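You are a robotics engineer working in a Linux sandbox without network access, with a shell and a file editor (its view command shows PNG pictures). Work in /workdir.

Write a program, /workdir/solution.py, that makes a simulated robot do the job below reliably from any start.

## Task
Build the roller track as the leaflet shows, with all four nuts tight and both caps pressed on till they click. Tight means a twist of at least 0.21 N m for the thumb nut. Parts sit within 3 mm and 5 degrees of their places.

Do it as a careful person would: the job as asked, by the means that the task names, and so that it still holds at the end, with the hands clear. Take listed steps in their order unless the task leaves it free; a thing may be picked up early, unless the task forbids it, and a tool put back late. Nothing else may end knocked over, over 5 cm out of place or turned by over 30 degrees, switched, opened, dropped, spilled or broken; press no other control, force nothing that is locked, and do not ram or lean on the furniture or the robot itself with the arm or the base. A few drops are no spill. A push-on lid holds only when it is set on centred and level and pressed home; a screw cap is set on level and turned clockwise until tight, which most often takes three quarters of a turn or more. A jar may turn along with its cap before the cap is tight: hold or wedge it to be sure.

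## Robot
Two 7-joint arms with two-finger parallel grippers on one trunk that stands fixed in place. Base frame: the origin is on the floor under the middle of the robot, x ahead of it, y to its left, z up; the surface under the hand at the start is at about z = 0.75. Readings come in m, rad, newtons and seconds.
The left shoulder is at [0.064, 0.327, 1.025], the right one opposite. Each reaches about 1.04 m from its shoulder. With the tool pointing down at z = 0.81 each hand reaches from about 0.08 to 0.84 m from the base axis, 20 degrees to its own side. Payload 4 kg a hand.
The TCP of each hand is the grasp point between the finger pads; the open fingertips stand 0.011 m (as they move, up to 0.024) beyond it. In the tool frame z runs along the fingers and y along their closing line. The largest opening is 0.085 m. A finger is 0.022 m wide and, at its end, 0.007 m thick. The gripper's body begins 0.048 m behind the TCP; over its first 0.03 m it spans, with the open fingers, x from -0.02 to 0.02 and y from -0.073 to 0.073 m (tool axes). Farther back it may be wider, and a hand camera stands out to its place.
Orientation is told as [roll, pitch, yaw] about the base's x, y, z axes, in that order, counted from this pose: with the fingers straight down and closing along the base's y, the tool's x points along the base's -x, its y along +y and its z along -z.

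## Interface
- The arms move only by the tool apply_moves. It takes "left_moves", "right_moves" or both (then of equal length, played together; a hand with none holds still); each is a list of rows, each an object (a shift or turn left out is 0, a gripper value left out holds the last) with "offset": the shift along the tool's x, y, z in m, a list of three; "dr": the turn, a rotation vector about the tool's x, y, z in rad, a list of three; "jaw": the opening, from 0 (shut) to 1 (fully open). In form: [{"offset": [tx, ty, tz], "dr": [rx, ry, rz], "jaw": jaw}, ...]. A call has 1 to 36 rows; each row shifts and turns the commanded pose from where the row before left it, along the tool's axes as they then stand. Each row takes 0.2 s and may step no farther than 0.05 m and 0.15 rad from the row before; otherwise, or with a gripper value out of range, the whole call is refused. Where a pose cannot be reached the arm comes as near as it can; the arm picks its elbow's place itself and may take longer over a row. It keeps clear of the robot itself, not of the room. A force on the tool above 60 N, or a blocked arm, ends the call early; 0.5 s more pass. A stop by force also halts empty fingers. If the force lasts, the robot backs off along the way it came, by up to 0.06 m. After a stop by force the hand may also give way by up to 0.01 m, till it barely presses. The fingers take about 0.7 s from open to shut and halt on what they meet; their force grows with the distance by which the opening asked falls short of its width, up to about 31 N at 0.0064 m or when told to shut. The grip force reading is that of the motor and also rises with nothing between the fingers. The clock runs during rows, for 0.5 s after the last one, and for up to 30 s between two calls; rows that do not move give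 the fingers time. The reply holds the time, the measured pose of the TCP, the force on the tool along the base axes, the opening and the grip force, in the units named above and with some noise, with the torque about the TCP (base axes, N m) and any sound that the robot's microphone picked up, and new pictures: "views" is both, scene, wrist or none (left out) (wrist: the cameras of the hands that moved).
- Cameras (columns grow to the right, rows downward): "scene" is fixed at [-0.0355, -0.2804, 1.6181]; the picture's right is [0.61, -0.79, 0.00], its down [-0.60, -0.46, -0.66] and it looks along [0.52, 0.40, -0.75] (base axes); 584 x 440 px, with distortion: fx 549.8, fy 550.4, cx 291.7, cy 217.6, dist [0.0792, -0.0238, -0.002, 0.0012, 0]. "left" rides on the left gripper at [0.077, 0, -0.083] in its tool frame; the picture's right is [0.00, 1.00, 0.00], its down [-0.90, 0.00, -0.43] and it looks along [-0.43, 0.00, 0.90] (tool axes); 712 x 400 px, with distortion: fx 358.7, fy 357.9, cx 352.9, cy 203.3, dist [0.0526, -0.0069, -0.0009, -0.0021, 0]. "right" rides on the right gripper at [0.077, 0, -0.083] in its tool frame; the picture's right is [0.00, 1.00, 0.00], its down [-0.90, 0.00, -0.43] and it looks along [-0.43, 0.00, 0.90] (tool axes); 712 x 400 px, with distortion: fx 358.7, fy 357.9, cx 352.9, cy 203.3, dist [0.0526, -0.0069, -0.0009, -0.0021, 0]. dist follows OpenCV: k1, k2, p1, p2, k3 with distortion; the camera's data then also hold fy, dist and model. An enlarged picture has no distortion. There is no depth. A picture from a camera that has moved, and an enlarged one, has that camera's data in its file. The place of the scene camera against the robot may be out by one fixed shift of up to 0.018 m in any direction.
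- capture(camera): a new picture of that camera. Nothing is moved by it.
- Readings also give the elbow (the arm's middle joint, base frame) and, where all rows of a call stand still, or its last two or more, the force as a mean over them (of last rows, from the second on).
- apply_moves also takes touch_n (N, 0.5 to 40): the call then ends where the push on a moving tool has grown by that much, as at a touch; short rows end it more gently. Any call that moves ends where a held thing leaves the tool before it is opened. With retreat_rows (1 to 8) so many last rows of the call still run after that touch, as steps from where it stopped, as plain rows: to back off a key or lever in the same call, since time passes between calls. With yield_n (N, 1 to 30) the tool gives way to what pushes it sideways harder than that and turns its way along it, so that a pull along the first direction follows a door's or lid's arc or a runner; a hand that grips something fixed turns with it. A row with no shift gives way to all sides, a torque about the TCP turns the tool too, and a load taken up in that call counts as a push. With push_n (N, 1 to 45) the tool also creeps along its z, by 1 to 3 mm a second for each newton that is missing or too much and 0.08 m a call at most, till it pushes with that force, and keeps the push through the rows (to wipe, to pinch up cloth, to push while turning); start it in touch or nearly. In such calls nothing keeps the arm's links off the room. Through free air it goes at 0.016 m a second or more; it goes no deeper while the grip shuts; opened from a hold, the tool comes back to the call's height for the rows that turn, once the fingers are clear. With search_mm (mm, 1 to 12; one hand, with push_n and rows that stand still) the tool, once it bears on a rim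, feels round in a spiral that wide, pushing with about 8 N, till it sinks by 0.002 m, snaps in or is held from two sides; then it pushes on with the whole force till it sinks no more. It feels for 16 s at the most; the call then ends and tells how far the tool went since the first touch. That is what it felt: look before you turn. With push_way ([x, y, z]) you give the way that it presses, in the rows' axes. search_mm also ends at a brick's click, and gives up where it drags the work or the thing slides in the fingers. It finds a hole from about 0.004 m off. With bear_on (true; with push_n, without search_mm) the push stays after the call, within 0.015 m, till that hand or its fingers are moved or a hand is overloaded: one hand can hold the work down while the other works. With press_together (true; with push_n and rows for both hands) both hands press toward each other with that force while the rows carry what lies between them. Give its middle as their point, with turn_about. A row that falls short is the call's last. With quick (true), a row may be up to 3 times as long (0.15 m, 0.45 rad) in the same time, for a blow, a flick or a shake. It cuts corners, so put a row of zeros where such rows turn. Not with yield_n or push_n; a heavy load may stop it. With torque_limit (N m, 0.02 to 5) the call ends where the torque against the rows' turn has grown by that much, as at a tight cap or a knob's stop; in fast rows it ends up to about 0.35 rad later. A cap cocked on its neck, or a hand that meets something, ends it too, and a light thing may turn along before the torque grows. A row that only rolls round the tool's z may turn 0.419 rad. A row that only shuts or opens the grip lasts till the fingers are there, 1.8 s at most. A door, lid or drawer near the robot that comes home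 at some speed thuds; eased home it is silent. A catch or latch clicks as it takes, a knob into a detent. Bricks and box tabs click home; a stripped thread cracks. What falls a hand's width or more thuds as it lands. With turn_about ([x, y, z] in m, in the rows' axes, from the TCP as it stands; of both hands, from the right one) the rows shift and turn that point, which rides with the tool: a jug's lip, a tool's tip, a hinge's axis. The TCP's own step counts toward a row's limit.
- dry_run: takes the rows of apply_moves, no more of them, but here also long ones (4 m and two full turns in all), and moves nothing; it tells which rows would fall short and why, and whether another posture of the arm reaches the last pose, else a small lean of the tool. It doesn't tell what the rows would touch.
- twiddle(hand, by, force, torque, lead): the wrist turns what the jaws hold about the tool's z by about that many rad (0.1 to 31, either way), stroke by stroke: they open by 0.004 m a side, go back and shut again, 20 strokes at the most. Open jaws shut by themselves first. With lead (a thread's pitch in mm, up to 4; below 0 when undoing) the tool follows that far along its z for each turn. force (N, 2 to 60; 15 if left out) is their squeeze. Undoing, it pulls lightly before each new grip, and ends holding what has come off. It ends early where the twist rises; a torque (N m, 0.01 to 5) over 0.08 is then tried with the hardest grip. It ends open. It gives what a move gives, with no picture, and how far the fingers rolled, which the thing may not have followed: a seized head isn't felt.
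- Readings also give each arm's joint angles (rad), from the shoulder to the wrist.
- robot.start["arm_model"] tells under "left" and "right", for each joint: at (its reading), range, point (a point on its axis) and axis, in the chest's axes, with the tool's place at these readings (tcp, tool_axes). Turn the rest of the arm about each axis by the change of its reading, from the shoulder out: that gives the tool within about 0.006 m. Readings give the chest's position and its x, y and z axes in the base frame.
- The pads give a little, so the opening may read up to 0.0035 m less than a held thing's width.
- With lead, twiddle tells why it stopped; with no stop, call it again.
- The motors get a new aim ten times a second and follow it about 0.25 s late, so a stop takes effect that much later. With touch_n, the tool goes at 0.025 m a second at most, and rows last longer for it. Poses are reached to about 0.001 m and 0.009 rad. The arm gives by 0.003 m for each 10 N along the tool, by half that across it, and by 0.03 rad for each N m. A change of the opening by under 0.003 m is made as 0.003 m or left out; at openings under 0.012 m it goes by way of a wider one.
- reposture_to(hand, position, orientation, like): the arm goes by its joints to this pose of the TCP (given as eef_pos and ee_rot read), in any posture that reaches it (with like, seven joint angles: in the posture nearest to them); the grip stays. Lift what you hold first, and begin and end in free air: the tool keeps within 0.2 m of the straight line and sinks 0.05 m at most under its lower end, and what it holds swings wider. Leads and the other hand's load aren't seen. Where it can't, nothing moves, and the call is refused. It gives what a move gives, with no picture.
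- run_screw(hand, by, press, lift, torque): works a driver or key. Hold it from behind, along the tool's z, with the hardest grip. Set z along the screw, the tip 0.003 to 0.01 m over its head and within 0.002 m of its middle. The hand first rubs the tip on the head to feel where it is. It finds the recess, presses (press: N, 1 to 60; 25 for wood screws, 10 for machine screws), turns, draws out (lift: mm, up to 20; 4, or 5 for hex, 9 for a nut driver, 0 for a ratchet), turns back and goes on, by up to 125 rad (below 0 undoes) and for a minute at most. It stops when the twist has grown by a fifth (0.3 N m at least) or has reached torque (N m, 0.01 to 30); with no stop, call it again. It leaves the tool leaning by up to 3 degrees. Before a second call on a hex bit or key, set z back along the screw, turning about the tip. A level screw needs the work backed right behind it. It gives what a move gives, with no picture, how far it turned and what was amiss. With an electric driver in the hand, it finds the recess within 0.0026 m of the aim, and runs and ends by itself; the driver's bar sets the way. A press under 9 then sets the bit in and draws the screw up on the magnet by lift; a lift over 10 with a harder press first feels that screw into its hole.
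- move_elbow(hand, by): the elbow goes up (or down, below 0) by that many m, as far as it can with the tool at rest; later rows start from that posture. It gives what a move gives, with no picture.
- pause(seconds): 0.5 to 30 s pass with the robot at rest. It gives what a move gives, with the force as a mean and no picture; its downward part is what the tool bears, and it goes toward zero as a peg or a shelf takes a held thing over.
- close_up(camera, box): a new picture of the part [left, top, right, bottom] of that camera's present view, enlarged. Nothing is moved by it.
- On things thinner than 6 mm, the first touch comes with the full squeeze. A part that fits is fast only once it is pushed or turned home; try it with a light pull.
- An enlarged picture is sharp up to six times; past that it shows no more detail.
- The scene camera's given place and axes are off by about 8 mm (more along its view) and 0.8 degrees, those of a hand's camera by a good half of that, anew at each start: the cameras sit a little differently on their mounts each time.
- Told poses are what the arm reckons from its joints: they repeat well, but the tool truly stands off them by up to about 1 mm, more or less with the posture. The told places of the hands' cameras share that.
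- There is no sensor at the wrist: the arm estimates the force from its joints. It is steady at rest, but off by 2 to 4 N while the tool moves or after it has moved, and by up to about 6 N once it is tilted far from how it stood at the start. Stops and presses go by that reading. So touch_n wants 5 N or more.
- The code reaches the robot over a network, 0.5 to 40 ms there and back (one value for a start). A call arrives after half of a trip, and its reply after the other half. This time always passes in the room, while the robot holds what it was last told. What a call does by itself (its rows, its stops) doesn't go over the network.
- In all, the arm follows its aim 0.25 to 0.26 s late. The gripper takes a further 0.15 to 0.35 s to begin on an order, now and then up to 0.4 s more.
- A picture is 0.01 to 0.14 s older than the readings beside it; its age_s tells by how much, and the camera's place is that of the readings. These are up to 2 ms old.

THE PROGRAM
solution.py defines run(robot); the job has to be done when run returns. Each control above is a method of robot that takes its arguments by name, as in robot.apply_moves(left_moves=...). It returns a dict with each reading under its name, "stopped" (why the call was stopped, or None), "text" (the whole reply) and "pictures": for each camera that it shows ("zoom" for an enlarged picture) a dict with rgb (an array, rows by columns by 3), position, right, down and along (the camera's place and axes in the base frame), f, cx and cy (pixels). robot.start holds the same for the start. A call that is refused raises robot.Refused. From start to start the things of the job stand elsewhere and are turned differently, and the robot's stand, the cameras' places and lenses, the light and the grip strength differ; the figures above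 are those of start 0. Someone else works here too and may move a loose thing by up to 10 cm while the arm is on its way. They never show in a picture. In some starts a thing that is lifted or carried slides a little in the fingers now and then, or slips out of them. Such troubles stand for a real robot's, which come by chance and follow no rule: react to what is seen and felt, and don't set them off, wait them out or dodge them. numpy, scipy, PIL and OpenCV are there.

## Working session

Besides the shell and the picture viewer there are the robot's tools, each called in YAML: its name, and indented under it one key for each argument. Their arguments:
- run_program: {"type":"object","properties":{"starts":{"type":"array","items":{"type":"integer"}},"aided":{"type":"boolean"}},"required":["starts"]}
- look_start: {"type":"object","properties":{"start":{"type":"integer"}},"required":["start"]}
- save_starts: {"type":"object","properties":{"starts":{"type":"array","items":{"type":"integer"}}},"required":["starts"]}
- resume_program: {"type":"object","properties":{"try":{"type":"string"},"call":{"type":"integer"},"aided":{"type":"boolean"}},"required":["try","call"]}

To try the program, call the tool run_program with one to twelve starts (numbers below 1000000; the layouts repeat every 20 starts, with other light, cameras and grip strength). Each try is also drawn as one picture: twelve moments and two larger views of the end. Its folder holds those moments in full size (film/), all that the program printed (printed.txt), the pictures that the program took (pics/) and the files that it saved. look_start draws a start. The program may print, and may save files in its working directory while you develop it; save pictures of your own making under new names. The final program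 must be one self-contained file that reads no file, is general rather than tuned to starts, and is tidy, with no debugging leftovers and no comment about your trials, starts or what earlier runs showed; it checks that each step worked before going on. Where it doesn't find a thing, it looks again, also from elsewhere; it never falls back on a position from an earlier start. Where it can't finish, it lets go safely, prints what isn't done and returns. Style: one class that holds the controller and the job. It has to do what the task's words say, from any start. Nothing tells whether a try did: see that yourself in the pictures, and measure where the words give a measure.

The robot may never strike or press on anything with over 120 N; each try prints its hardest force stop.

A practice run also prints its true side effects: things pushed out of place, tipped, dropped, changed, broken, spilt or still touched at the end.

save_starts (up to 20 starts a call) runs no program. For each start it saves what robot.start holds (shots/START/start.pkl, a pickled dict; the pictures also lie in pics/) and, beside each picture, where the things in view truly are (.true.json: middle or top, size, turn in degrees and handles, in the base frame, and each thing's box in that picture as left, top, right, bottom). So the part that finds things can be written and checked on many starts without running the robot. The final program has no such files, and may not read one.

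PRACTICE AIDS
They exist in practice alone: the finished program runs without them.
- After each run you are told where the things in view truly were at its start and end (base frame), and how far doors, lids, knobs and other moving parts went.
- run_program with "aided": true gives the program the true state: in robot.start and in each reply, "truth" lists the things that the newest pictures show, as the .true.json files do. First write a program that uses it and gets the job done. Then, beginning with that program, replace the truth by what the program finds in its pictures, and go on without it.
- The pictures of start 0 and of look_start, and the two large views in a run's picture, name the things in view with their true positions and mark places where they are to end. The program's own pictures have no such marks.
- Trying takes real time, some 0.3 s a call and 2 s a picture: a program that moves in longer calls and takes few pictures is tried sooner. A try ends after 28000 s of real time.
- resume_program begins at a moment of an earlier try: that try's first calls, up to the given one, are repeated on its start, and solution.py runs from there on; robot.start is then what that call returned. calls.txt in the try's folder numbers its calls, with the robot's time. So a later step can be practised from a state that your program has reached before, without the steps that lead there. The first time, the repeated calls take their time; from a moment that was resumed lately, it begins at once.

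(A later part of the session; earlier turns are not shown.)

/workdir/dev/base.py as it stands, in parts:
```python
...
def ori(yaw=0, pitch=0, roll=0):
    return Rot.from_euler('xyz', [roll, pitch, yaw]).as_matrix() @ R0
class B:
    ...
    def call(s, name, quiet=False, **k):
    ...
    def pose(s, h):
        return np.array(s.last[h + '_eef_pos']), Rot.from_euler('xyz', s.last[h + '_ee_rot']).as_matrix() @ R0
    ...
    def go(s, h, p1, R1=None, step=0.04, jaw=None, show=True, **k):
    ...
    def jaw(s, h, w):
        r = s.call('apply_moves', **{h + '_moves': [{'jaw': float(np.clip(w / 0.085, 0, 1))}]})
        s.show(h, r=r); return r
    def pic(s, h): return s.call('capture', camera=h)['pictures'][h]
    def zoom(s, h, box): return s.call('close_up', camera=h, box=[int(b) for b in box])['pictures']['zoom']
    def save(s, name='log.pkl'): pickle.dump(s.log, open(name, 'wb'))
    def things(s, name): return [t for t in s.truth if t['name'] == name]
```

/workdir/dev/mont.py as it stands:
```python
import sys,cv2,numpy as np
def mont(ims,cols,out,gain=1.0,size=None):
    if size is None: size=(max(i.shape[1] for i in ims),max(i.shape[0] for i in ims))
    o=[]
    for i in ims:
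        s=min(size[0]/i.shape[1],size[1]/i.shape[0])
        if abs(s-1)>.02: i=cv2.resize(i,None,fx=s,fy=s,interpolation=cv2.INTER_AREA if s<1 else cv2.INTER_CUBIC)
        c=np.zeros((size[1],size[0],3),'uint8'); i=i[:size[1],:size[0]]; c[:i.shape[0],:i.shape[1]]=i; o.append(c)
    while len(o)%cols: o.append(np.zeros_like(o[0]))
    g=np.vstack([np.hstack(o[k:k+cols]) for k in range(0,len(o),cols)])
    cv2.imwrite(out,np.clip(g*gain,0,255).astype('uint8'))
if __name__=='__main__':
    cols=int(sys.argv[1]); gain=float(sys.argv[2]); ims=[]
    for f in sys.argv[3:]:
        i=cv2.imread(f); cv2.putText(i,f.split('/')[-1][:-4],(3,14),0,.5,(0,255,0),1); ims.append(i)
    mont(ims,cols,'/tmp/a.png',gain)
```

View /tmp/a.png

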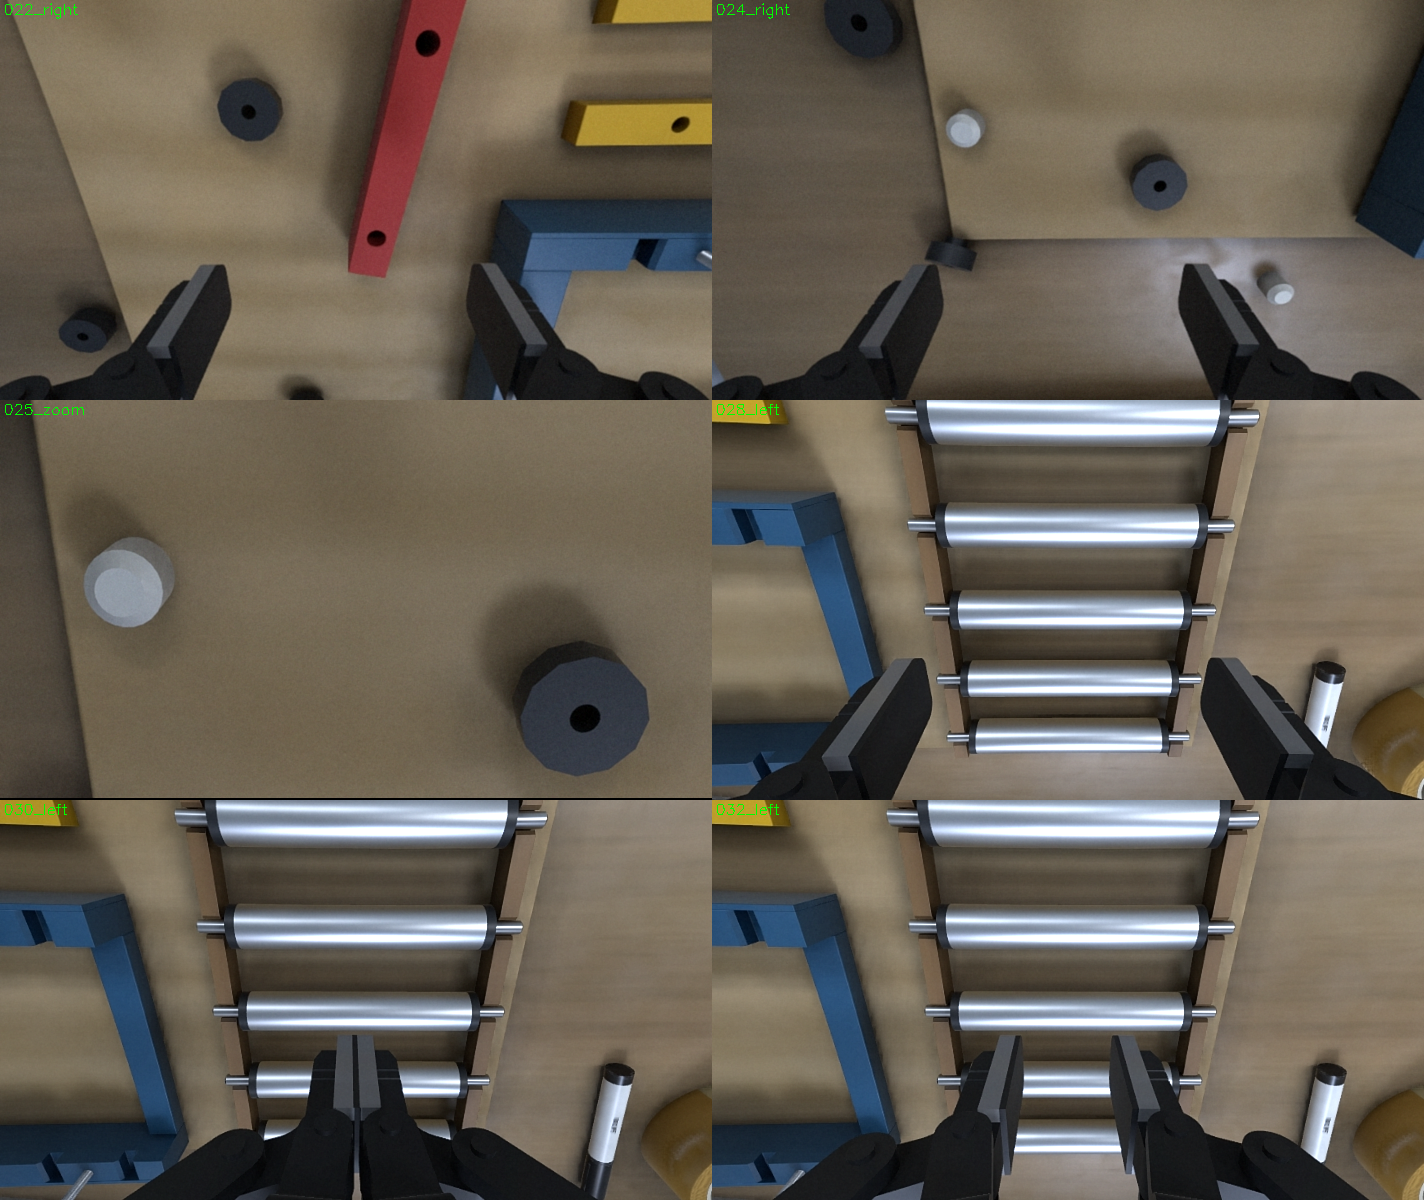

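```bash
cd /workdir; cat > dev/e2.py <<'E'
def run(robot):
    b = B(robot)
    f = np.array(b.things('track frame')[0]['centre'])
    def look(h, target, dist, yaw, pitch, roll=0, z=(1,)):
        R = ori(yaw, pitch, roll)
        al = R @ np.array([-0.43, 0, 0.903]); c = np.array(target) - al * dist
        p = c - R @ np.array([0.077, 0, -0.083])
        b.go(h, p, R, show=False); b.call('pause', seconds=0.5)
        print(np.round((b.pose(h)[0] - p) * 1000), end=' ')
        for k in z:
            if k == 1: b.pic(h)
            else: b.zoom(h, [353 - 356 / k, 203 - 200 / k, 353 + 356 / k, 203 + 200 / k])
    b.go('left', [0.30, 0.55, 1.05], ori(), show=False)
    look('right', f, 0.4, 0, 0.3, z=(1, 1.8))
    look('right', f, 0.4, -0.8, 0.0, z=(1, 1.8))
    look('right', f + [-0.087, -0.08, 0], 0.22, 0, 0.44, z=(1, 3))
    look('right', f + [-0.087, -0.08, 0], 0.25, 0, -0.5, z=(1, 3))
    look('right', f + [0.087, -0.08, 0], 0.25, 0, -0.4, z=(1, 3))
    look('right', f + [-0.04, -0.15, 0], 0.25, 0.5, -0.5, z=(1, 3))
    look('right', [0.363, -0.17, 0.766], 0.22, 0, -0.7, z=(1, 5))
    look('right', [0.551, -0.252, 0.766], 0.22, 0, -0.7, z=(1, 5))
    look('right', [0.626, -0.27, 0.762], 0.22, -0.7, -0.3, z=(1, 5))
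    look('right', [0.378, -0.102, 0.788], 0.22, 0, 0.44, z=(1, 1.5))
    b.go('right', [0.35, -0.3, 1.05], ori(), show=False)
    look('left', f, 0.4, 0, 0.3, z=(1, 1.8))
    look('left', f, 0.4, -1.57, 0.0, z=(1, 1.8))
    look('left', f + [0, 0.12, 0], 0.28, -1.57, -0.3, z=(1, 2))
    look('left', f + [-0.087, 0.12, 0], 0.22, 0, 0.44, z=(1, 3))
    look('left', [0.428, 0.35, 0.774], 0.22, 0, 0.44, z=(1, 3))
    look('left', [0.428, 0.425, 0.774], 0.25, -1.57, -0.3, z=(1, 2))
    look('left', [0.344, 0.23, 0.772], 0.22, 0, 0.44, z=(1, 3))
    b.save()
    # is the frame loose?
    b.go('left', [f[0] - 0.087, f[1] + 0.02, 0.9], ori(-1.5708), jaw=0.5)
    b.go('left', [f[0] - 0.087, f[1] + 0.02, 0.795], ori(-1.5708), step=0.02)
    b.jaw('left', 0.0)
    for i in range(4):
        b.go('left', b.pose('left')[0] + [-0.002, 0, 0], ori(-1.5708)); b.pic('left'); print(b.things('track frame'))
    for i in range(3):
        b.go('left', b.pose('left')[0] + [0, 0, 0.003], ori(-1.5708)); b.pic('left'); print(b.things('track frame'))
E
cat dev/base.py dev/e2.py > solution.py
```

```text
(no output)
```

run_program:
  starts: [0]
  aided: true

```text
start 0: the program ran to its end; ended at 75 s after 87 calls; force stops 0; side effects: rt frame is still touched; picture: runs/005_start0/film.png
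truly, at the start (base frame, m): track frame middle [0.51, 0.125, 0.797], turned -90.0 degrees; steel roller middle [0.32, 0.425, 0.774], turned 0.0 degrees; steel roller middle [0.374, 0.425, 0.774], turned 0.0 degrees; steel roller middle [0.428, 0.425, 0.774], turned 0.0 degrees; steel roller middle [0.482, 0.425, 0.774], turned 0.0 degrees; steel roller middle [0.536, 0.425, 0.774], turned 0.0 degrees; steel roller middle [0.59, 0.425, 0.774], turned 0.0 degrees; guide rail middle [0.37, 0.13, 0.765], turned -90.0 degrees; guide rail middle [0.318, 0.13, 0.765], turned -90.0 degrees; end stop middle [0.378, -0.102, 0.773], turned -101.0 degrees; thumb nut middle [0.363, -0.17, 0.766], turned 109.0 degrees; thumb nut middle [0.626, -0.27, 0.762], turned -45.0 degrees; peg cap middle [0.657, -0.069, 0.758], turned 140.0 degrees; thumb nut middle [0.579, -0.155, 0.766], turned 29.0 degrees; thumb nut middle [0.506, -0.291, 0.758], turned 33.0 degrees; peg cap middle [0.551, -0.252, 0.766], turned 159.0 degrees
truly, at the end (base frame, m): track frame middle [0.501, 0.126, 0.799], turned -90.0 degrees; steel roller middle [0.32, 0.425, 0.774], turned 0.0 degrees; steel roller middle [0.374, 0.425, 0.774], turned 0.0 degrees; steel roller middle [0.428, 0.425, 0.774], turned 0.0 degrees; steel roller middle [0.482, 0.425, 0.774], turned 0.0 degrees; steel roller middle [0.536, 0.425, 0.774], turned 0.0 degrees; steel roller middle [0.59, 0.425, 0.774], turned 0.0 degrees; guide rail middle [0.37, 0.13, 0.765], turned -90.0 degrees; guide rail middle [0.318, 0.13, 0.765], turned -90.0 degrees; end stop middle [0.378, -0.102, 0.773], turned -101.0 degrees; thumb nut middle [0.363, -0.17, 0.766], turned 109.0 degrees; thumb nut middle [0.626, -0.27, 0.762], turned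 -44.0 degrees; peg cap middle [0.657, -0.069, 0.758], turned 140.0 degrees; thumb nut middle [0.579, -0.155, 0.766], turned 29.0 degrees; thumb nut middle [0.506, -0.291, 0.758], turned 33.0 degrees; peg cap middle [0.551, -0.252, 0.766], turned 159.0 degrees
837]}]
t71.2 (1.8s) left p [0.422  0.1445 0.7948] err [ 0.2 -0.1 -0.1] [-0.002  -0.007   0.0048] F [8.2, -2.6, 1.4] M [0.09, 0.07, -0.42] w 0.0209 g 31.0 q [2.817, -1.501, 1.403, 2.011, 1.443, 1.691, 3.009] stop None left joints allow a turn about the tool's z of: [0.0, -6.283]
[{'name': 'track frame', 'centre': [0.508, 0.125, 0.797], 'size': [0.33, 0.194, 0.079], 'yaw': -90.0, 'tilt': 0, 'foot_top_z': [0.758, 0.837]}]
t71.9 (1.8s) left p [0.4207 0.1446 0.795 ] err [0.7 0.1 0.2] [ 0.     -0.007   0.0048] F [8.5, -2.1, 0.4] M [0.06, -0.06, 0.12] w 0.0209 g 31.1 q [2.819, -1.501, 1.403, 2.014, 1.442, 1.691, 3.004] stop None left joints allow a turn about the tool's z of: [0.0, -6.283]
[{'name': 'track frame', 'centre': [0.507, 0.125, 0.797], 'size': [0.33, 0.194, 0.079], 'yaw': -90.0, 'tilt': 0, 'foot_top_z': [0.758, 0.837]}]
t72.6 (1.9s) left p [0.4186 0.1447 0.7949] err [-0.1  0.1 -0.1] [-0.002  -0.007   0.0048] F [8.5, -3.5, -1.0] M [0.09, -0.32, 0.26] w 0.0209 g 30.4 q [2.817, -1.499, 1.403, 2.019, 1.44, 1.689, 2.998] stop None left joints allow a turn about the tool's z of: [0.0, -6.283]
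[{'name': 'track frame', 'centre': [0.505, 0.126, 0.797], 'size': [0.33, 0.194, 0.079], 'yaw': -90.0, 'tilt': 0, 'foot_top_z': [0.758, 0.837]}]
t73.4 (2.0s) left p [0.4174 0.1448 0.7951] err [-1.2  0.1 -2.8] [-0.      0.009   0.0038] F [5.7, -1.0, -6.6] M [0.02, -0.23, 0.34] w 0.0211 g 30.4 q [2.819, -1.501, 1.403, 2.009, 1.426, 1.691, 3.009] stop None left joints allow a turn about the tool's z of: [0.0, -6.283]
[{'name': 'track frame', 'centre': [0.503, 0.126, 0.797], 'size': [0.33, 0.194, 0.079], 'yaw': -90.0, 'tilt': 0, 'foot_top_z': [0.758, 0.837]}]
t74.1 (1.8s) left p [0.4157 0.1452 0.7964] err [-1.7  0.4 -1.7] [0.002  0.01   0.0018] F [2.9, -0.6, -8.5] M [-0.24, -0.23, 0.37] w 0.0211 g 31.0 q [2.819, -1.497, 1.401, 2.011, 1.421, 1.693, 3.007] stop None left joints allow a turn about the tool's z of: [0.0, -6.283]
[{'name': 'track frame', 'centre': [0.502, 0.126, 0.798], 'size': [0.33, 0.194, 0.079], 'yaw': -90.0, 'tilt': 0, 'foot_top_z': [0.758, 0.838]}]
t74.8 (2.0s) left p [0.4149 0.1457 0.7987] err [-0.8  0.5 -0.7] [ 0.004   0.01   -0.0022] F [0.9, 0.0, -11.0] M [0.04, 0.16, 0.41] w 0.0211 g 31.2 q [2.819, -1.492, 1.398, 2.012, 1.415, 1.695, 3.007] stop None left joints allow a turn about the tool's z of: [0.0, -6.283]
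[{'name': 'track frame', 'centre': [0.501, 0.126, 0.799], 'size': [0.33, 0.194, 0.079], 'yaw': -90.0, 'tilt': 1, 'foot_top_z': [0.758, 0.841]}]
```

```bash
cd /workdir; head -c 600 runs/005_start0/printed.txt; P=runs/005_start0/pics; python3 dev/mont.py 2 1.5 $(ls $P/*zoom.png | sed -n '3,10p')
```

```text
[-16. -65.  -0.] [  4. -12.  -1.] [-0.  0.  1.] [ 0. -1.  0.] [-0.  1.  0.] [ 0.  1. -0.] [75. 67. 43.] [-100.  136.   39.] [-1. -2.  1.] [ 1.  0. -1.] [-1.  0.  1.] [ -6. -36.   5.] [  -6. -128.  111.] [-1.  0.  0.] [ 1.  0. -0.] [ 14. -66.  -7.] [-0.  0.  0.] t66.4 (1.8s) left p [0.423  0.1452 0.9001] err [-0.   0.2  0.1] [ 0.      0.002  -0.0022] F [-1.0, 0.1, 0.0] M [-0.2, -0.17, -0.09] w 0.0425 g 0.0 q [2.822, -1.326, 1.236, 1.887, 1.225, 1.801, 3.067] stop None left joints allow a turn about the tool's z of: [0.0, -6.283]
t68.1 (1.0s) left p [0.4228 0.1445 0.7946] err [-0.2 -0.5 -0.4] [-
```

View /tmp/a.png

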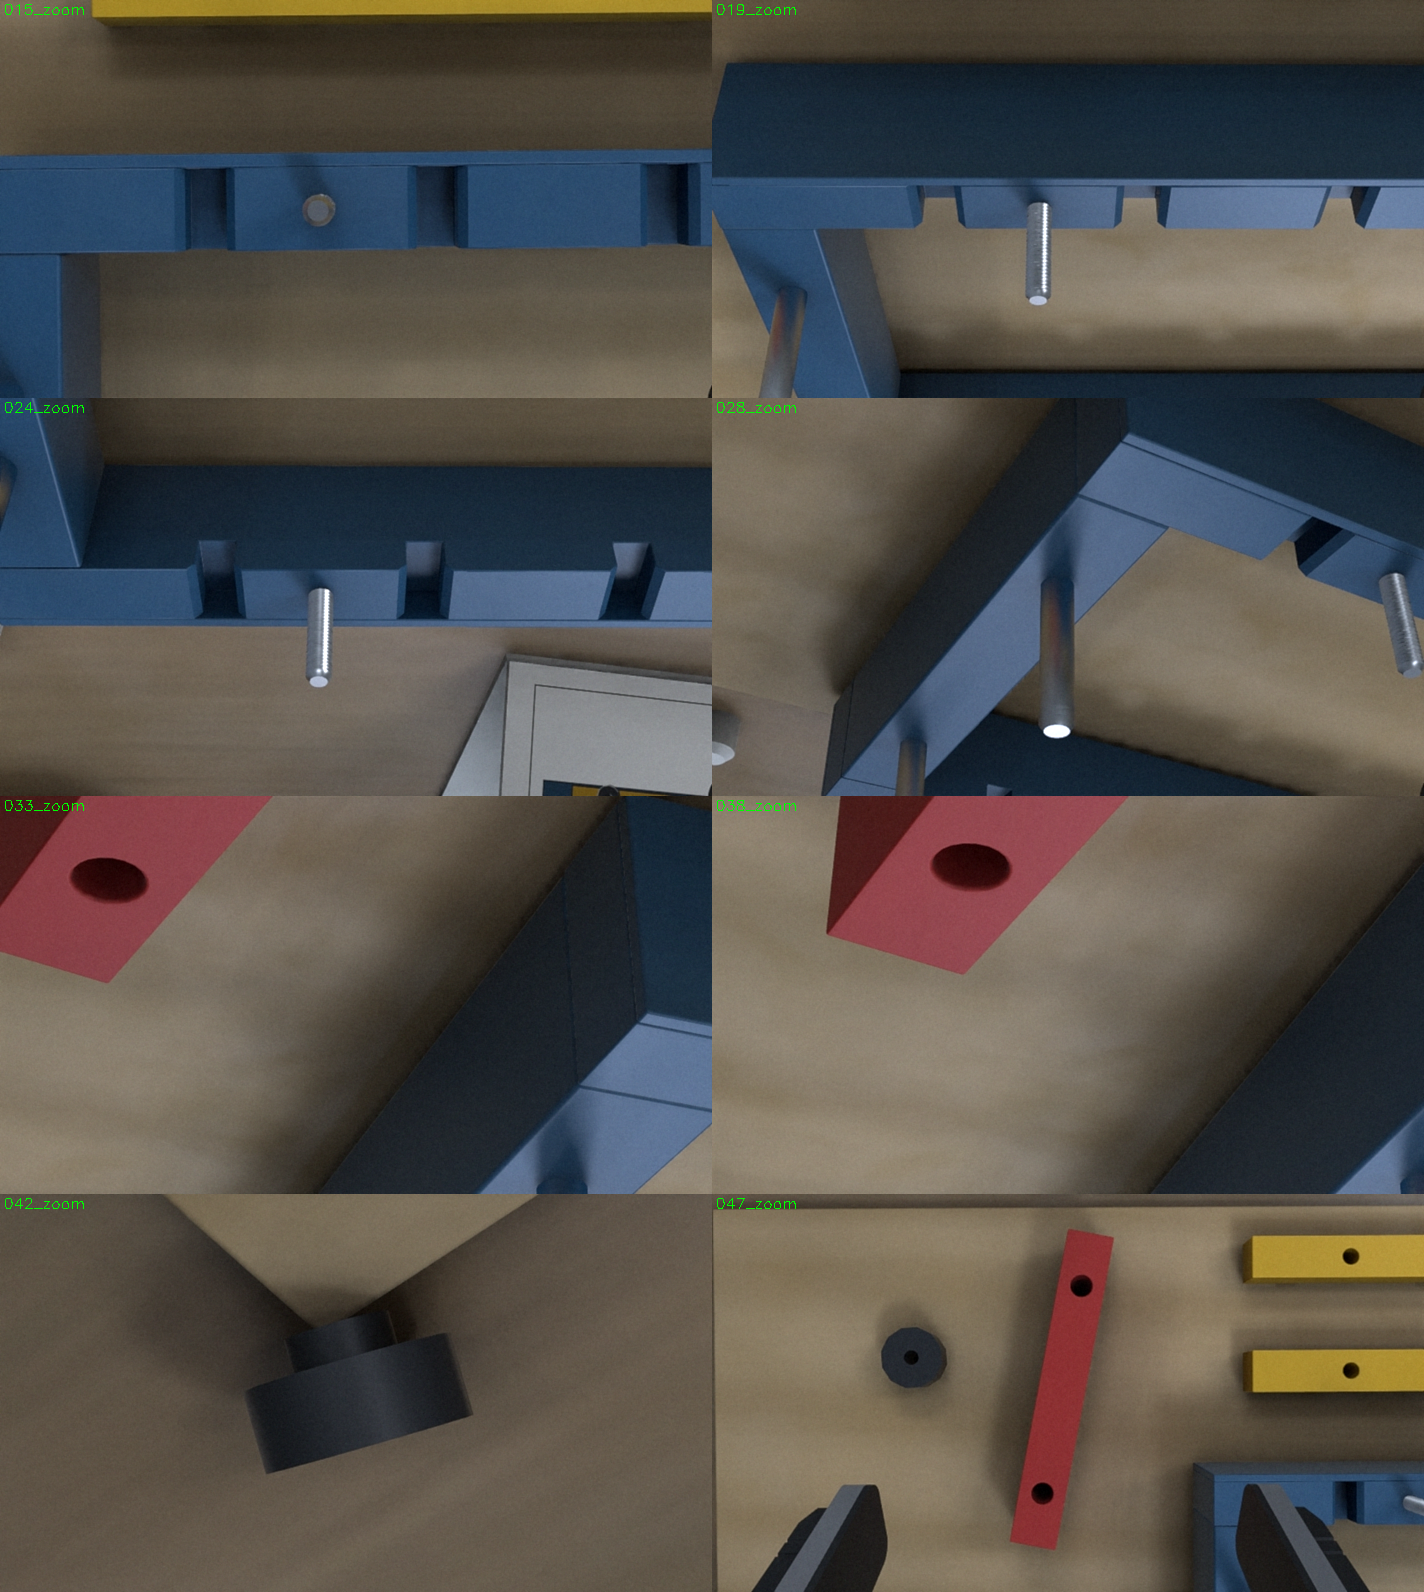

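```bash
cd /workdir; cat > dev/cam.py <<'E'
import numpy as np, cv2, pickle
from scipy.spatial.transform import Rotation as Rot
from scipy.optimize import least_squares
from scipy.ndimage import map_coordinates
np.set_printoptions(precision=4, suppress=True, linewidth=200)
def axes(p):
    R=np.column_stack([p['right'],p['down'],p['along']]); u,_,v=np.linalg.svd(R); return u@v
def campose(p,d):
    R=axes(p); return p['position']+R@d[:3], R@Rot.from_rotvec(d[3:6]).as_matrix()
def proj(p,P,d=np.zeros(6)):
    C,R=campose(p,d); q=(np.asarray(P,float)-C)@R
    x=q[...,0]/q[...,2]; y=q[...,1]/q[...,2]
    if 'dist' in p:
        k1,k2,p1,p2,k3=p['dist']; r2=np.minimum(x*x+y*y,2.5); s=1+k1*r2+k2*r2**2+k3*r2**3
        x,y=x*s+2*p1*x*y+p2*(r2+2*x*x), y*s+p1*(r2+2*y*y)+2*p2*x*y
    k=1+(d[6] if len(d)>6 else 0)
    return np.stack([p['f']*k*x+p['cx'],p.get('fy',p['f'])*k*y+p['cy']],-1)
def load(fn):
    out=[]
    for e in pickle.load(open(fn,'rb')):
        for k,p in e['pictures'].items():
            p=dict(p); p['hand']=e['args'].get('camera',k); p['zoom']=k=='zoom'; p['e']=e; out.append(p)
    return out
def sample(img,uv):
    return cv2.remap(img,uv[...,0].astype('f4'),uv[...,1].astype('f4'),cv2.INTER_LINEAR)
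def hidden(C,P,boxes,eps=0.0007):
    h=np.zeros(len(P),bool); D=C-P
    D=np.where(np.abs(D)<1e-9,1e-9,D)
    for lo,hi in boxes:
        a=(np.array(lo)+eps-P)/D; b=(np.array(hi)-eps-P)/D
        t0=np.minimum(a,b).max(1); t1=np.maximum(a,b).min(1)
        h|=(t1>np.maximum(t0,0))&(t0<1)
    return h
E
cat > dev/geo.py <<'E'
from cam import *
import sys
pics=load('/workdir/runs/005_start0/log.pkl')+load('/workdir/runs/004_start0/log.pkl')
F=np.array([0.51,0.125,0])
G=dict(W=.097,L1=.165,L2=.165,H=.794,w=.076,br=.140,bl0=.135,bl1=.153,Hl=.778,y0=-.105,pitch=.05,sw=.0045,cw=.0065,tw=.0945,sd=.780,
       sx=.0865,sy0=-.08,sy1=.12,sr=.003,st=.826,px=.046,py=-.152,pr=.004,pt=.837,Z=.758)
def model(g):
    g=type('g',(),g); E=[]; B=[]; cy=[]; disc=[]
    Z=g.Z
    for s in (-1,1):
        E+=[((s*g.W,-g.L1,g.H),(s*g.W,g.L2,g.H),'sil',(s,0,0),(0,0,1)),((s*g.W,-g.L1,Z),(s*g.W,g.L2,Z),'sil',(s,0,0),(0,0,-1)),
            ((s*g.w,-g.br,Z),(s*g.w,g.bl0,Z),'sil',(-s,0,0),(0,0,-1)),((s*g.w,g.L2,g.H),(s*g.W,g.L2,g.H),'sil',(0,1,0),(0,0,1)),((s*g.w,g.L2,Z),(s*g.W,g.L2,Z),'sil',(0,1,0),(0,0,-1))]
        ys=[-g.br]
        for k in range(6):
            y=g.y0+k*g.pitch; ys+=[y-g.cw,y+g.cw]
            for t in (-1,1):
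                E.append(((s*g.w,y+t*g.cw,g.H),(s*g.tw,y+t*g.cw,g.H),'in',(0,0,1),(0,0,1)))
                E.append(((s*g.w,y+t*g.sw,g.sd),(s*g.w,y+t*g.sw,g.H-.004),'in',(-s,0,0),(-s,0,0)))
            E.append(((s*g.w,y-g.sw,g.sd),(s*g.w,y+g.sw,g.sd),'in',(0,0,1),(0,0,1)))
            E.append(((s*g.tw,y-g.sw,g.H),(s*g.tw,y+g.sw,g.H),'in',(0,0,1),(0,0,1)))
        ys.append(g.L2)
        for k in range(7):
            E.append(((s*g.w,ys[2*k],g.H),(s*g.w,ys[2*k+1],g.H),'sil',(-s,0,0),(0,0,1)))
            B.append(((min(s*g.w,s*g.W),ys[2*k],Z),(max(s*g.w,s*g.W),ys[2*k+1],g.H)))
        B.append(((min(s*g.w,s*g.W),-g.L1,Z),(max(s*g.w,s*g.W),g.L2,g.sd)))
        B.append(((min(s*g.tw,s*g.W),-g.L1,Z),(max(s*g.tw,s*g.W),g.L2,g.H)))
        cy+=[((s*g.sx,g.sy0),g.sr,g.H+.004,g.st-.004),((s*g.sx,g.sy1),g.sr,g.H+.004,g.st-.004),((s*g.px,g.py),g.pr,g.H+.004,g.pt-.004)]
    E+=[((-g.W,-g.L1,g.H),(g.W,-g.L1,g.H),'sil',(0,-1,0),(0,0,1)),((-g.W,-g.L1,Z),(g.W,-g.L1,Z),'sil',(0,-1,0),(0,0,-1)),
        ((-g.w,-g.br,g.H),(g.w,-g.br,g.H),'sil',(0,1,0),(0,0,1)),((-g.w,-g.br,Z),(g.w,-g.br,Z),'sil',(0,1,0),(0,0,-1))]
    for y,s in ((g.bl0,-1),(g.bl1,1)):
        E+=[((-g.w,y,g.Hl),(g.w,y,g.Hl),'sil',(0,s,0),(0,0,1)),((-g.w,y,Z),(g.w,y,Z),'sil',(0,s,0),(0,0,-1))]
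    B+=[((-g.W,-g.L1,Z),(g.W,-g.br,g.H)),((-g.w,g.bl0,Z),(g.w,g.bl1,g.Hl))]
    return E,B,cy
NS=None
def points(g,C):
    global NS
    E,B,cy=model(g); P=[];T=[];V=[]
    if NS is None: NS=[max(3,int(np.linalg.norm(np.subtract(e[0],e[1]))/.006)) for e in E]
    for (a,b,k,n1,n2),n in zip(E,NS):
        a=np.array(a);b=np.array(b); t=(np.arange(n)+1)/(n+1); p=a+t[:,None]*(b-a); P.append(p); T.append(np.tile((b-a)/np.linalg.norm(b-a),(n,1)))
        V.append((np.dot(C-a,n1)>.002 or np.dot(C-a,n2)>.002)*np.ones(n,bool))
    for c,r,z0,z1 in cy:
        d=np.array(c)-C[:2]; d/=np.linalg.norm(d); n=np.array([-d[1],d[0]])
        for s in (-1,1):
            z=np.linspace(z0,z1,8); P.append(np.column_stack([np.tile(c+s*r*n,(8,1)),z])); T.append(np.tile([0,0,1.],(8,1))); V.append(np.ones(8,bool)*(np.linalg.norm(np.array(c)-C[:2])>.05))
    return np.vstack(P),np.vstack(T),np.concatenate(V),B
def measure(p,g,d,rng):
    C=campose(p,d)[0]-F; P,T,V,B=points(g,C); V&=~hidden(C,P,B)
    V&=((P-C)@p['along'])>.05
    uv=proj(p,P+F,d); t=proj(p,P+F+T*1e-4,d)-uv; t/=np.linalg.norm(t,axis=1)[:,None]+1e-12; n=np.column_stack([-t[:,1],t[:,0]])
    h,w=p['rgb'].shape[:2]; V&=(uv[:,0]>6)&(uv[:,0]<w-6)&(uv[:,1]>6)&(uv[:,1]<h-6)
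    i=np.flatnonzero(V)
    if not len(i): return i,uv[i],n[i]
    r=max(2,rng*p['f']/np.median((P[i]-C)@p['along'])); s=np.arange(-r,r+.01,.25)
    img=cv2.GaussianBlur(p['rgb'].astype('f4'),(0,0),.7)
    prof=np.mean([sample(img,uv[i,None]+s[None,:,None]*n[i,None]+k*t[i,None]) for k in (-2,-1,0,1,2)],0)
    gr=np.linalg.norm(prof[:,4:]-prof[:,:-4],axis=2); j=gr.argmax(1); ok=(j>0)&(j<gr.shape[1]-1)&(gr.max(1)>4)
    wt=np.clip(gr-.7*gr.max(1,keepdims=True),0,None)*(np.abs(np.arange(gr.shape[1])-j[:,None])<=4); o=(wt*s[2:-2]).sum(1)/(wt.sum(1)+1e-9)
    return i[ok],(uv[i]+o[:,None]*n[i])[ok],n[i][ok]
keys=[k for k in G if k not in('st','pt','Z')]
D={'left':np.zeros(6),'right':np.zeros(6)}
if __name__=='__main__':
    for it,rng in enumerate([.008,.006,.005,.004,.003,.003,.002,.002,.0012,.0012]):
        M=[(p,)+measure(p,G,D[p['hand']],rng) for p in pics]; M=[m for m in M if len(m[1])>40]
        ks=keys if it>=3 else []
        def res(x,split=False):
            g={**G,**dict(zip(ks,x[12:]))}; out=[]
            for p,i,uv,n in M:
                d=x[:6] if p['hand']=='left' else x[6:12]; C=campose(p,d)[0]-F; P=points(g,C)[0][i]
                out.append(((proj(p,P+F,d)-uv)*n).sum(1)/p['f']*((P-C)@p['along'])*1000)
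            return out if split else np.concatenate(out)
        x=least_squares(res,np.r_[D['left'],D['right'],[G[k] for k in ks]],loss='cauchy',f_scale=rng*250,x_scale=1e-3,max_nfev=6,diff_step=None).x
        D={'left':x[:6],'right':x[6:12]}; G.update(zip(ks,x[12:])); print(it,np.median(np.abs(res(x))),len(res(x)),x[:12]*1000,flush=True)
    print({k:round(float(v)*1000,2) for k,v in G.items()})
    print([(m[0]['hand'][0]+('z' if m[0]['zoom'] else ''),round(float(np.median(np.abs(r))),2)) for m,r in zip(M,res(x,True))])
    pickle.dump((G,D),open('/tmp/geo.pkl','wb'))
E
cd dev; time python3 geo.py
```

```text
0 1.6380110646192596 13002 [-3.1844  3.8287  3.4518  1.184  15.9305  0.3106  2.3    -3.4732 -3.6895 -9.3887 -0.0011 -0.3574]
1 1.1717233382954908 12991 [-2.5856  4.4428  8.0653 -1.2885 14.407   0.7037  2.7587 -3.1889 -5.5659 -8.1149  0.9902 -0.2238]
2 0.9885331230918125 12410 [-0.7777  4.5319  9.6578 -1.8399  9.5739  1.2692  2.278  -2.7351 -6.4055 -6.5648  3.1504  0.2349]
3 0.5036296814807671 11545 [-1.8878  4.1418  7.5622 -4.6773 10.7305  1.6753  0.754  -1.5511 -8.8103 -4.9369  5.7438  1.4826]
4 0.4147060273019162 11718 [-2.6655  4.1022  7.4198 -5.1907 12.1804  1.7813  0.684  -1.324  -9.2686 -4.6434  6.0277  1.6578]
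5 0.42924378718033035 11991 [-2.9517  4.1     7.5111 -5.2667 12.7543  1.6782  0.7268 -1.3065 -9.283  -4.567   5.9508  1.7163]
6 0.3435259488156634 11267 [-2.4261  4.0671  7.3308 -5.3658 11.6237  1.2759  0.7437 -1.1869 -9.3858 -4.4828  5.7759  2.004 ]
7 0.3321192723688949 11369 [-2.1202  4.0628  7.2573 -5.3471 10.9333  1.1248  0.7401 -1.1407 -9.4659 -4.4177  5.7237  2.1992]
8 0.2939826411740235 11029 [-1.6199  4.0329  7.1323 -5.5066  9.7139  0.8641  0.749  -1.0591 -9.6667 -4.4758  5.5913  2.1221]
9 0.284617731995495 10975 [-1.5707  4.0619  7.0369 -5.4756  9.5636  0.8793  0.8001 -1.0128 -9.7887 -4.5179  5.3991  2.0976]
{'W': 96.92, 'L1': 165.37, 'L2': 164.29, 'H': 796.57, 'w': 76.24, 'br': 141.93, 'bl0': 140.11, 'bl1': 151.51, 'Hl': 781.52, 'y0': -106.13, 'pitch': 49.63, 'sw': 0.91, 'cw': 8.93, 'tw': 94.08, 'sd': 786.78, 'sx': 84.36, 'sy0': -83.5, 'sy1': 116.28, 'sr': 0.13, 'st': 826.0, 'px': 44.94, 'py': -153.64, 'pr': 3.95, 'pt': 837.0, 'Z': 758.0}
[('r', 0.55), ('rz', 0.24), ('r', 0.48), ('rz', 0.18), ('r', 0.38), ('rz', 0.25), ('r', 0.3), ('rz', 0.48), ('r', 0.19), ('rz', 0.44), ('r', 0.44), ('rz', 0.49), ('r', 0.36), ('r', 0.3), ('r', 0.37), ('rz', 0.23), ('l', 0.3), ('lz', 0.21), ('l', 0.44), ('lz', 0.17), ('l', 0.21), ('lz', 0.32), ('l', 0.16), ('lz', 0.22), ('l', 0.11), ('l', 0.21), ('r', 0.28), ('r', 0.2), ('r', 0.23), ('r', 0.33), ('r', 0.18), ('r', 0.3), ('r', 0.24), ('r', 0.34), ('r', 0.26), ('l', 0.3), ('l', 0.17), ('l', 0.25)]
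real	2m38.696s
user	2m40.264s
sys	0m0.355s
```

```bash
cd /workdir/dev; cat > ov.py <<'E'
from geo import *
from mont import mont
import geo
G,D=pickle.load(open('/tmp/geo.pkl','rb'))
exec(sys.argv[2]) if len(sys.argv)>2 else 0
ims=[]
for k in eval(sys.argv[1]):
    p=pics[k]; d=D[p['hand']]; C=campose(p,d)[0]-F; P,T,V,B=points(G,C); V&=~hidden(C,P,B)
    im=np.clip(p['rgb'][...,::-1]*1.8,0,255).astype('uint8').copy()
    for u in proj(p,P[V]+F,d): cv2.circle(im,(int(u[0]*16),int(u[1]*16)),14,(0,0,255),-1,cv2.LINE_AA,4)
    for s in (-1,1):
        for c in ((s*G['sx'],G['sy0'],G['st']),(s*G['sx'],G['sy1'],G['st']),(s*G['px'],G['py'],G['pt'])):
            u=proj(p,F+c,d); cv2.circle(im,(int(u[0]*16),int(u[1]*16)),20,(0,255,0),-1,cv2.LINE_AA,4)
    cv2.putText(im,str(k),(3,14),0,.5,(0,255,0),1); ims.append(im)
mont(ims,2,'/tmp/a.png')
E
python3 ov.py "[5,7,9,11,25,27]" "G.update(sw=.0045,cw=.0063,sr=.003,sx=.085,sy0=-.081,sy1=.119,y0=-.106,pitch=.05)"
```

```text
(no output)
```

View /tmp/a.png

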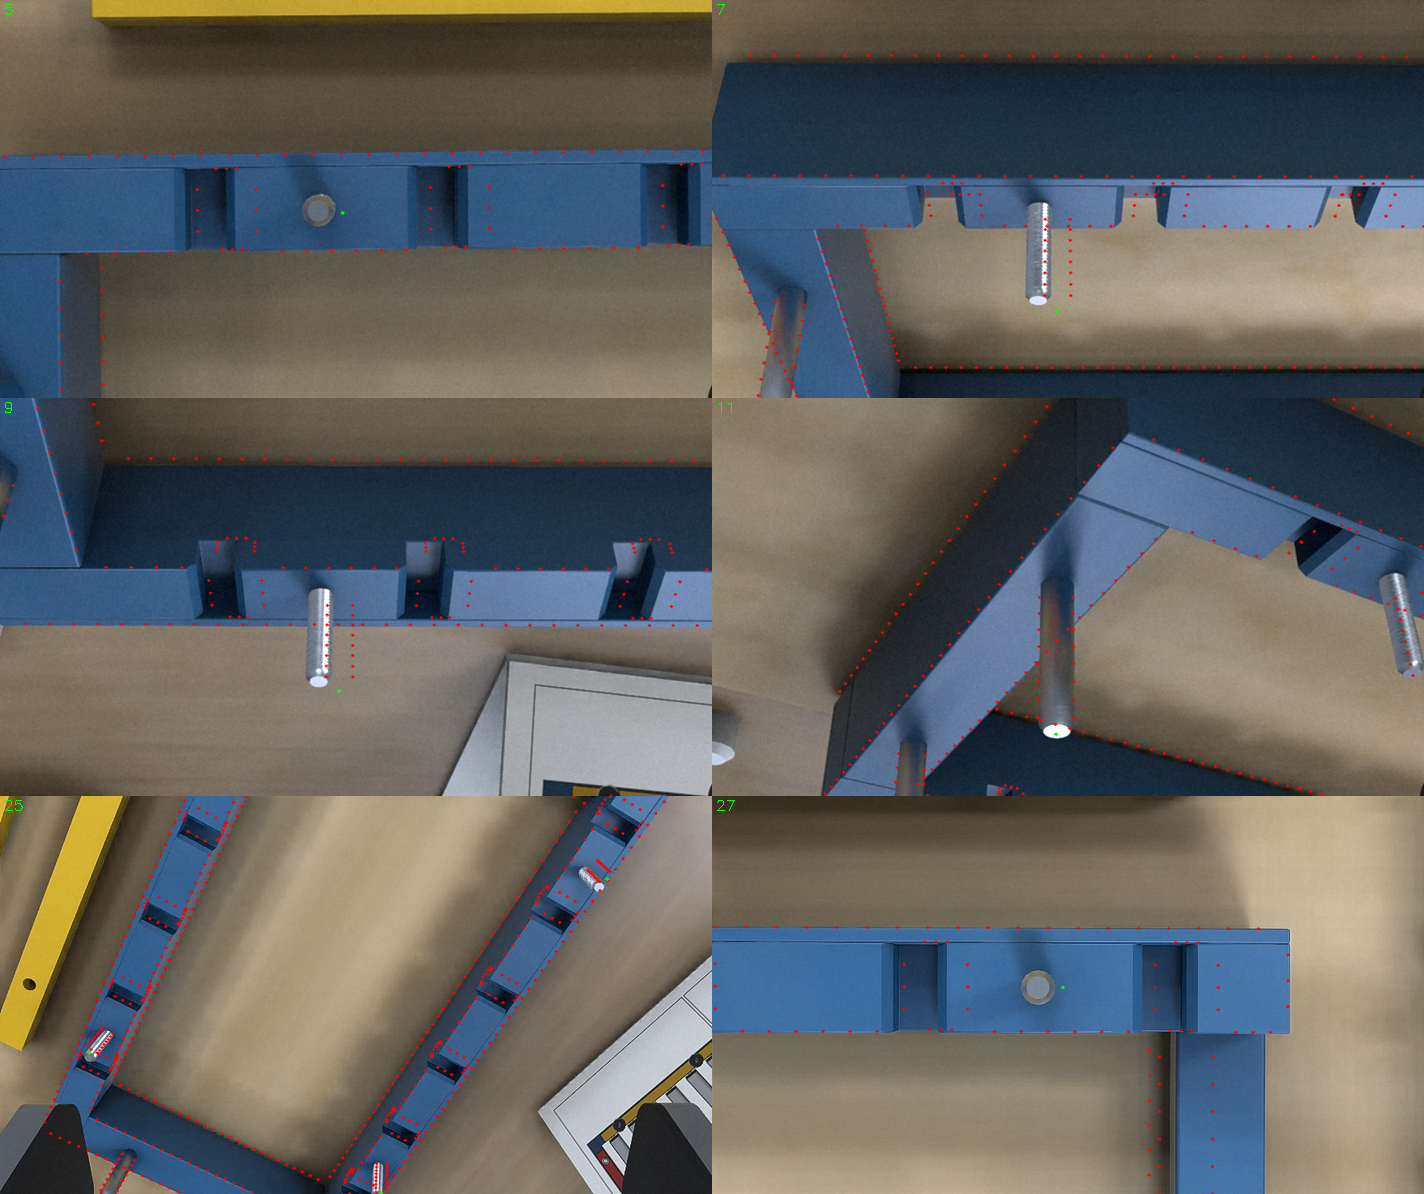

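```bash
cd /workdir/dev; python3 - <<'E'
s=open('geo.py').read()
a=s.index("G=dict("); b=s.index("def model")
s=s[:a]+"""G=dict(W=.097,L1=.165,L2=.165,H=.7955,w=.076,br=.141,bl0=.142,bl1=.160,Hl=.778,y0=-.110,pitch=.05,sw=.0045,cw=.0065,tw=.094,sd=.786,
       sx=.085,sy0=-.085,sy1=.115,sr=.003,st=.823,px=.045,py=-.153,pr=.004,pt=.837,Z=.758)
"""+s[b:]
a=s.index("D={'left':np.zeros")
s=s[:a]+'''D={'left':np.array([-1.6,4,5,-5,9.5,1,0])/1000,'right':np.array([.8,-1,-7,-4.5,5.4,2,0])/1000}
if __name__=='__main__':
    for it,rng in enumerate([.003,.003,.002,.002,.0015,.0012,.001,.001,.0008,.0008,.0008,.0008]):
        M=[(p,)+measure(p,G,D[p['hand']],rng) for p in pics]; M=[m for m in M if len(m[1])>40]
        ks=keys if it>=2 else []
        def res(x,split=False):
            g={**G,**dict(zip(ks,x[14:]))}; out=[]
            for p,i,uv,n in M:
                d=x[:7] if p['hand']=='left' else x[7:14]; C=campose(p,d)[0]-F; P=points(g,C)[0][i]
                out.append(((proj(p,P+F,d)-uv)*n).sum(1)/p['f']*((P-C)@p['along'])*1000)
            return out if split else np.concatenate(out)
        x=np.r_[D['left'],D['right'],[G[k] for k in ks]]; r=res(x); J=np.column_stack([(res(x+1e-5*e)-r)/1e-5 for e in np.eye(len(x))]); dx=0*x
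        for _ in range(10):
            w=1/(1+((r+J@dx)/(rng*300))**2); dx=-np.linalg.solve(J.T@(J*w[:,None])+np.eye(len(x))*1e4,J.T@(w*r))
        x=x+dx
        D={'left':x[:7],'right':x[7:14]}; G.update(zip(ks,x[14:])); print(it,np.median(np.abs(res(x))).round(3),len(r),(x[:14]*1000).round(1),flush=True)
    print({k:round(float(v)*1000,2) for k,v in G.items()})
    print([(m[0]['hand'][0]+('z' if m[0]['zoom'] else ''),round(float(np.median(np.abs(r))),2)) for m,r in zip(M,res(x,True))])
    pickle.dump((G,D),open('/tmp/geo.pkl','wb'))
'''
open('geo.py','w').write(s)
E
time python3 geo.py; python3 ov.py "[5,7,9,11,25,27]"
```

```text
0 0.479 12994 [-3.4  4.2  4.  -4.3 14.4  1.6 10.9  1.2 -1.4 -8.9 -4.5  5.7  1.7  1.8]
1 0.47 13156 [-3.   4.3  5.1 -4.2 13.4  1.5  8.9  1.2 -1.5 -8.9 -4.5  5.9  1.3  0.9]
2 0.294 12448 [-2.3  4.2  5.8 -5.1 11.1  1.2  5.6  0.8 -1.1 -9.7 -4.5  5.8  1.8  1.7]
3 0.289 12553 [-2.   4.2  6.1 -5.2 10.5  1.2  4.5  0.7 -1.1 -9.7 -4.5  5.8  2.   1.4]
4 0.266 12379 [-2.   4.2  6.  -5.2 10.3  1.1  3.9  0.7 -1.  -9.9 -4.5  5.7  2.   1.4]
5 0.253 12272 [ -1.9   4.2   6.   -5.3  10.3   1.    3.4   0.8  -1.  -10.   -4.6   5.5   2.    1.1]
6 0.247 12220 [ -1.9   4.2   5.9  -5.4  10.2   0.9   3.2   0.8  -0.9 -10.1  -4.6   5.4   2.    0.9]
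7 0.242 12147 [ -1.9   4.2   5.9  -5.4  10.2   0.8   3.    0.8  -0.8 -10.1  -4.5   5.4   2.    0.7]
8 0.236 12079 [ -1.8   4.2   5.8  -5.4  10.    0.8   3.    0.8  -0.8 -10.1  -4.5   5.4   2.    0.6]
9 0.234 12015 [ -1.8   4.1   5.7  -5.5   9.9   0.7   3.1   0.8  -0.7 -10.2  -4.4   5.4   2.    0.5]
10 0.232 12004 [ -1.8   4.1   5.7  -5.5   9.9   0.7   3.1   0.8  -0.7 -10.2  -4.4   5.4   2.1   0.4]
11 0.23 11985 [ -1.7   4.1   5.7  -5.5   9.9   0.7   3.1   0.8  -0.7 -10.2  -4.4   5.4   2.1   0.4]
{'W': 96.87, 'L1': 165.28, 'L2': 164.31, 'H': 797.09, 'w': 76.16, 'br': 141.85, 'bl0': 141.19, 'bl1': 160.24, 'Hl': 779.11, 'y0': -110.82, 'pitch': 50.03, 'sw': 4.61, 'cw': 6.3, 'tw': 93.95, 'sd': 787.29, 'sx': 85.14, 'sy0': -85.93, 'sy1': 114.05, 'sr': 2.74, 'st': 823.0, 'px': 44.92, 'py': -153.61, 'pr': 3.95, 'pt': 837.0, 'Z': 758.0}
[('r', 0.41), ('rz', 0.18), ('r', 0.45), ('rz', 0.13), ('r', 0.28), ('rz', 0.12), ('r', 0.26), ('rz', 0.44), ('r', 0.19), ('rz', 0.35), ('r', 0.24), ('rz', 0.29), ('r', 0.2), ('r', 0.15), ('r', 0.26), ('rz', 0.13), ('l', 0.29), ('lz', 0.24), ('l', 0.43), ('lz', 0.17), ('l', 0.2), ('lz', 0.28), ('l', 0.12), ('lz', 0.26), ('l', 0.08), ('l', 0.2), ('r', 0.26), ('r', 0.18), ('r', 0.16), ('r', 0.26), ('r', 0.13), ('r', 0.21), ('r', 0.22), ('r', 0.24), ('r', 0.37), ('l', 0.22), ('l', 0.17), ('l', 0.27)]
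real	0m40.611s
user	0m41.427s
sys	0m0.221s
```

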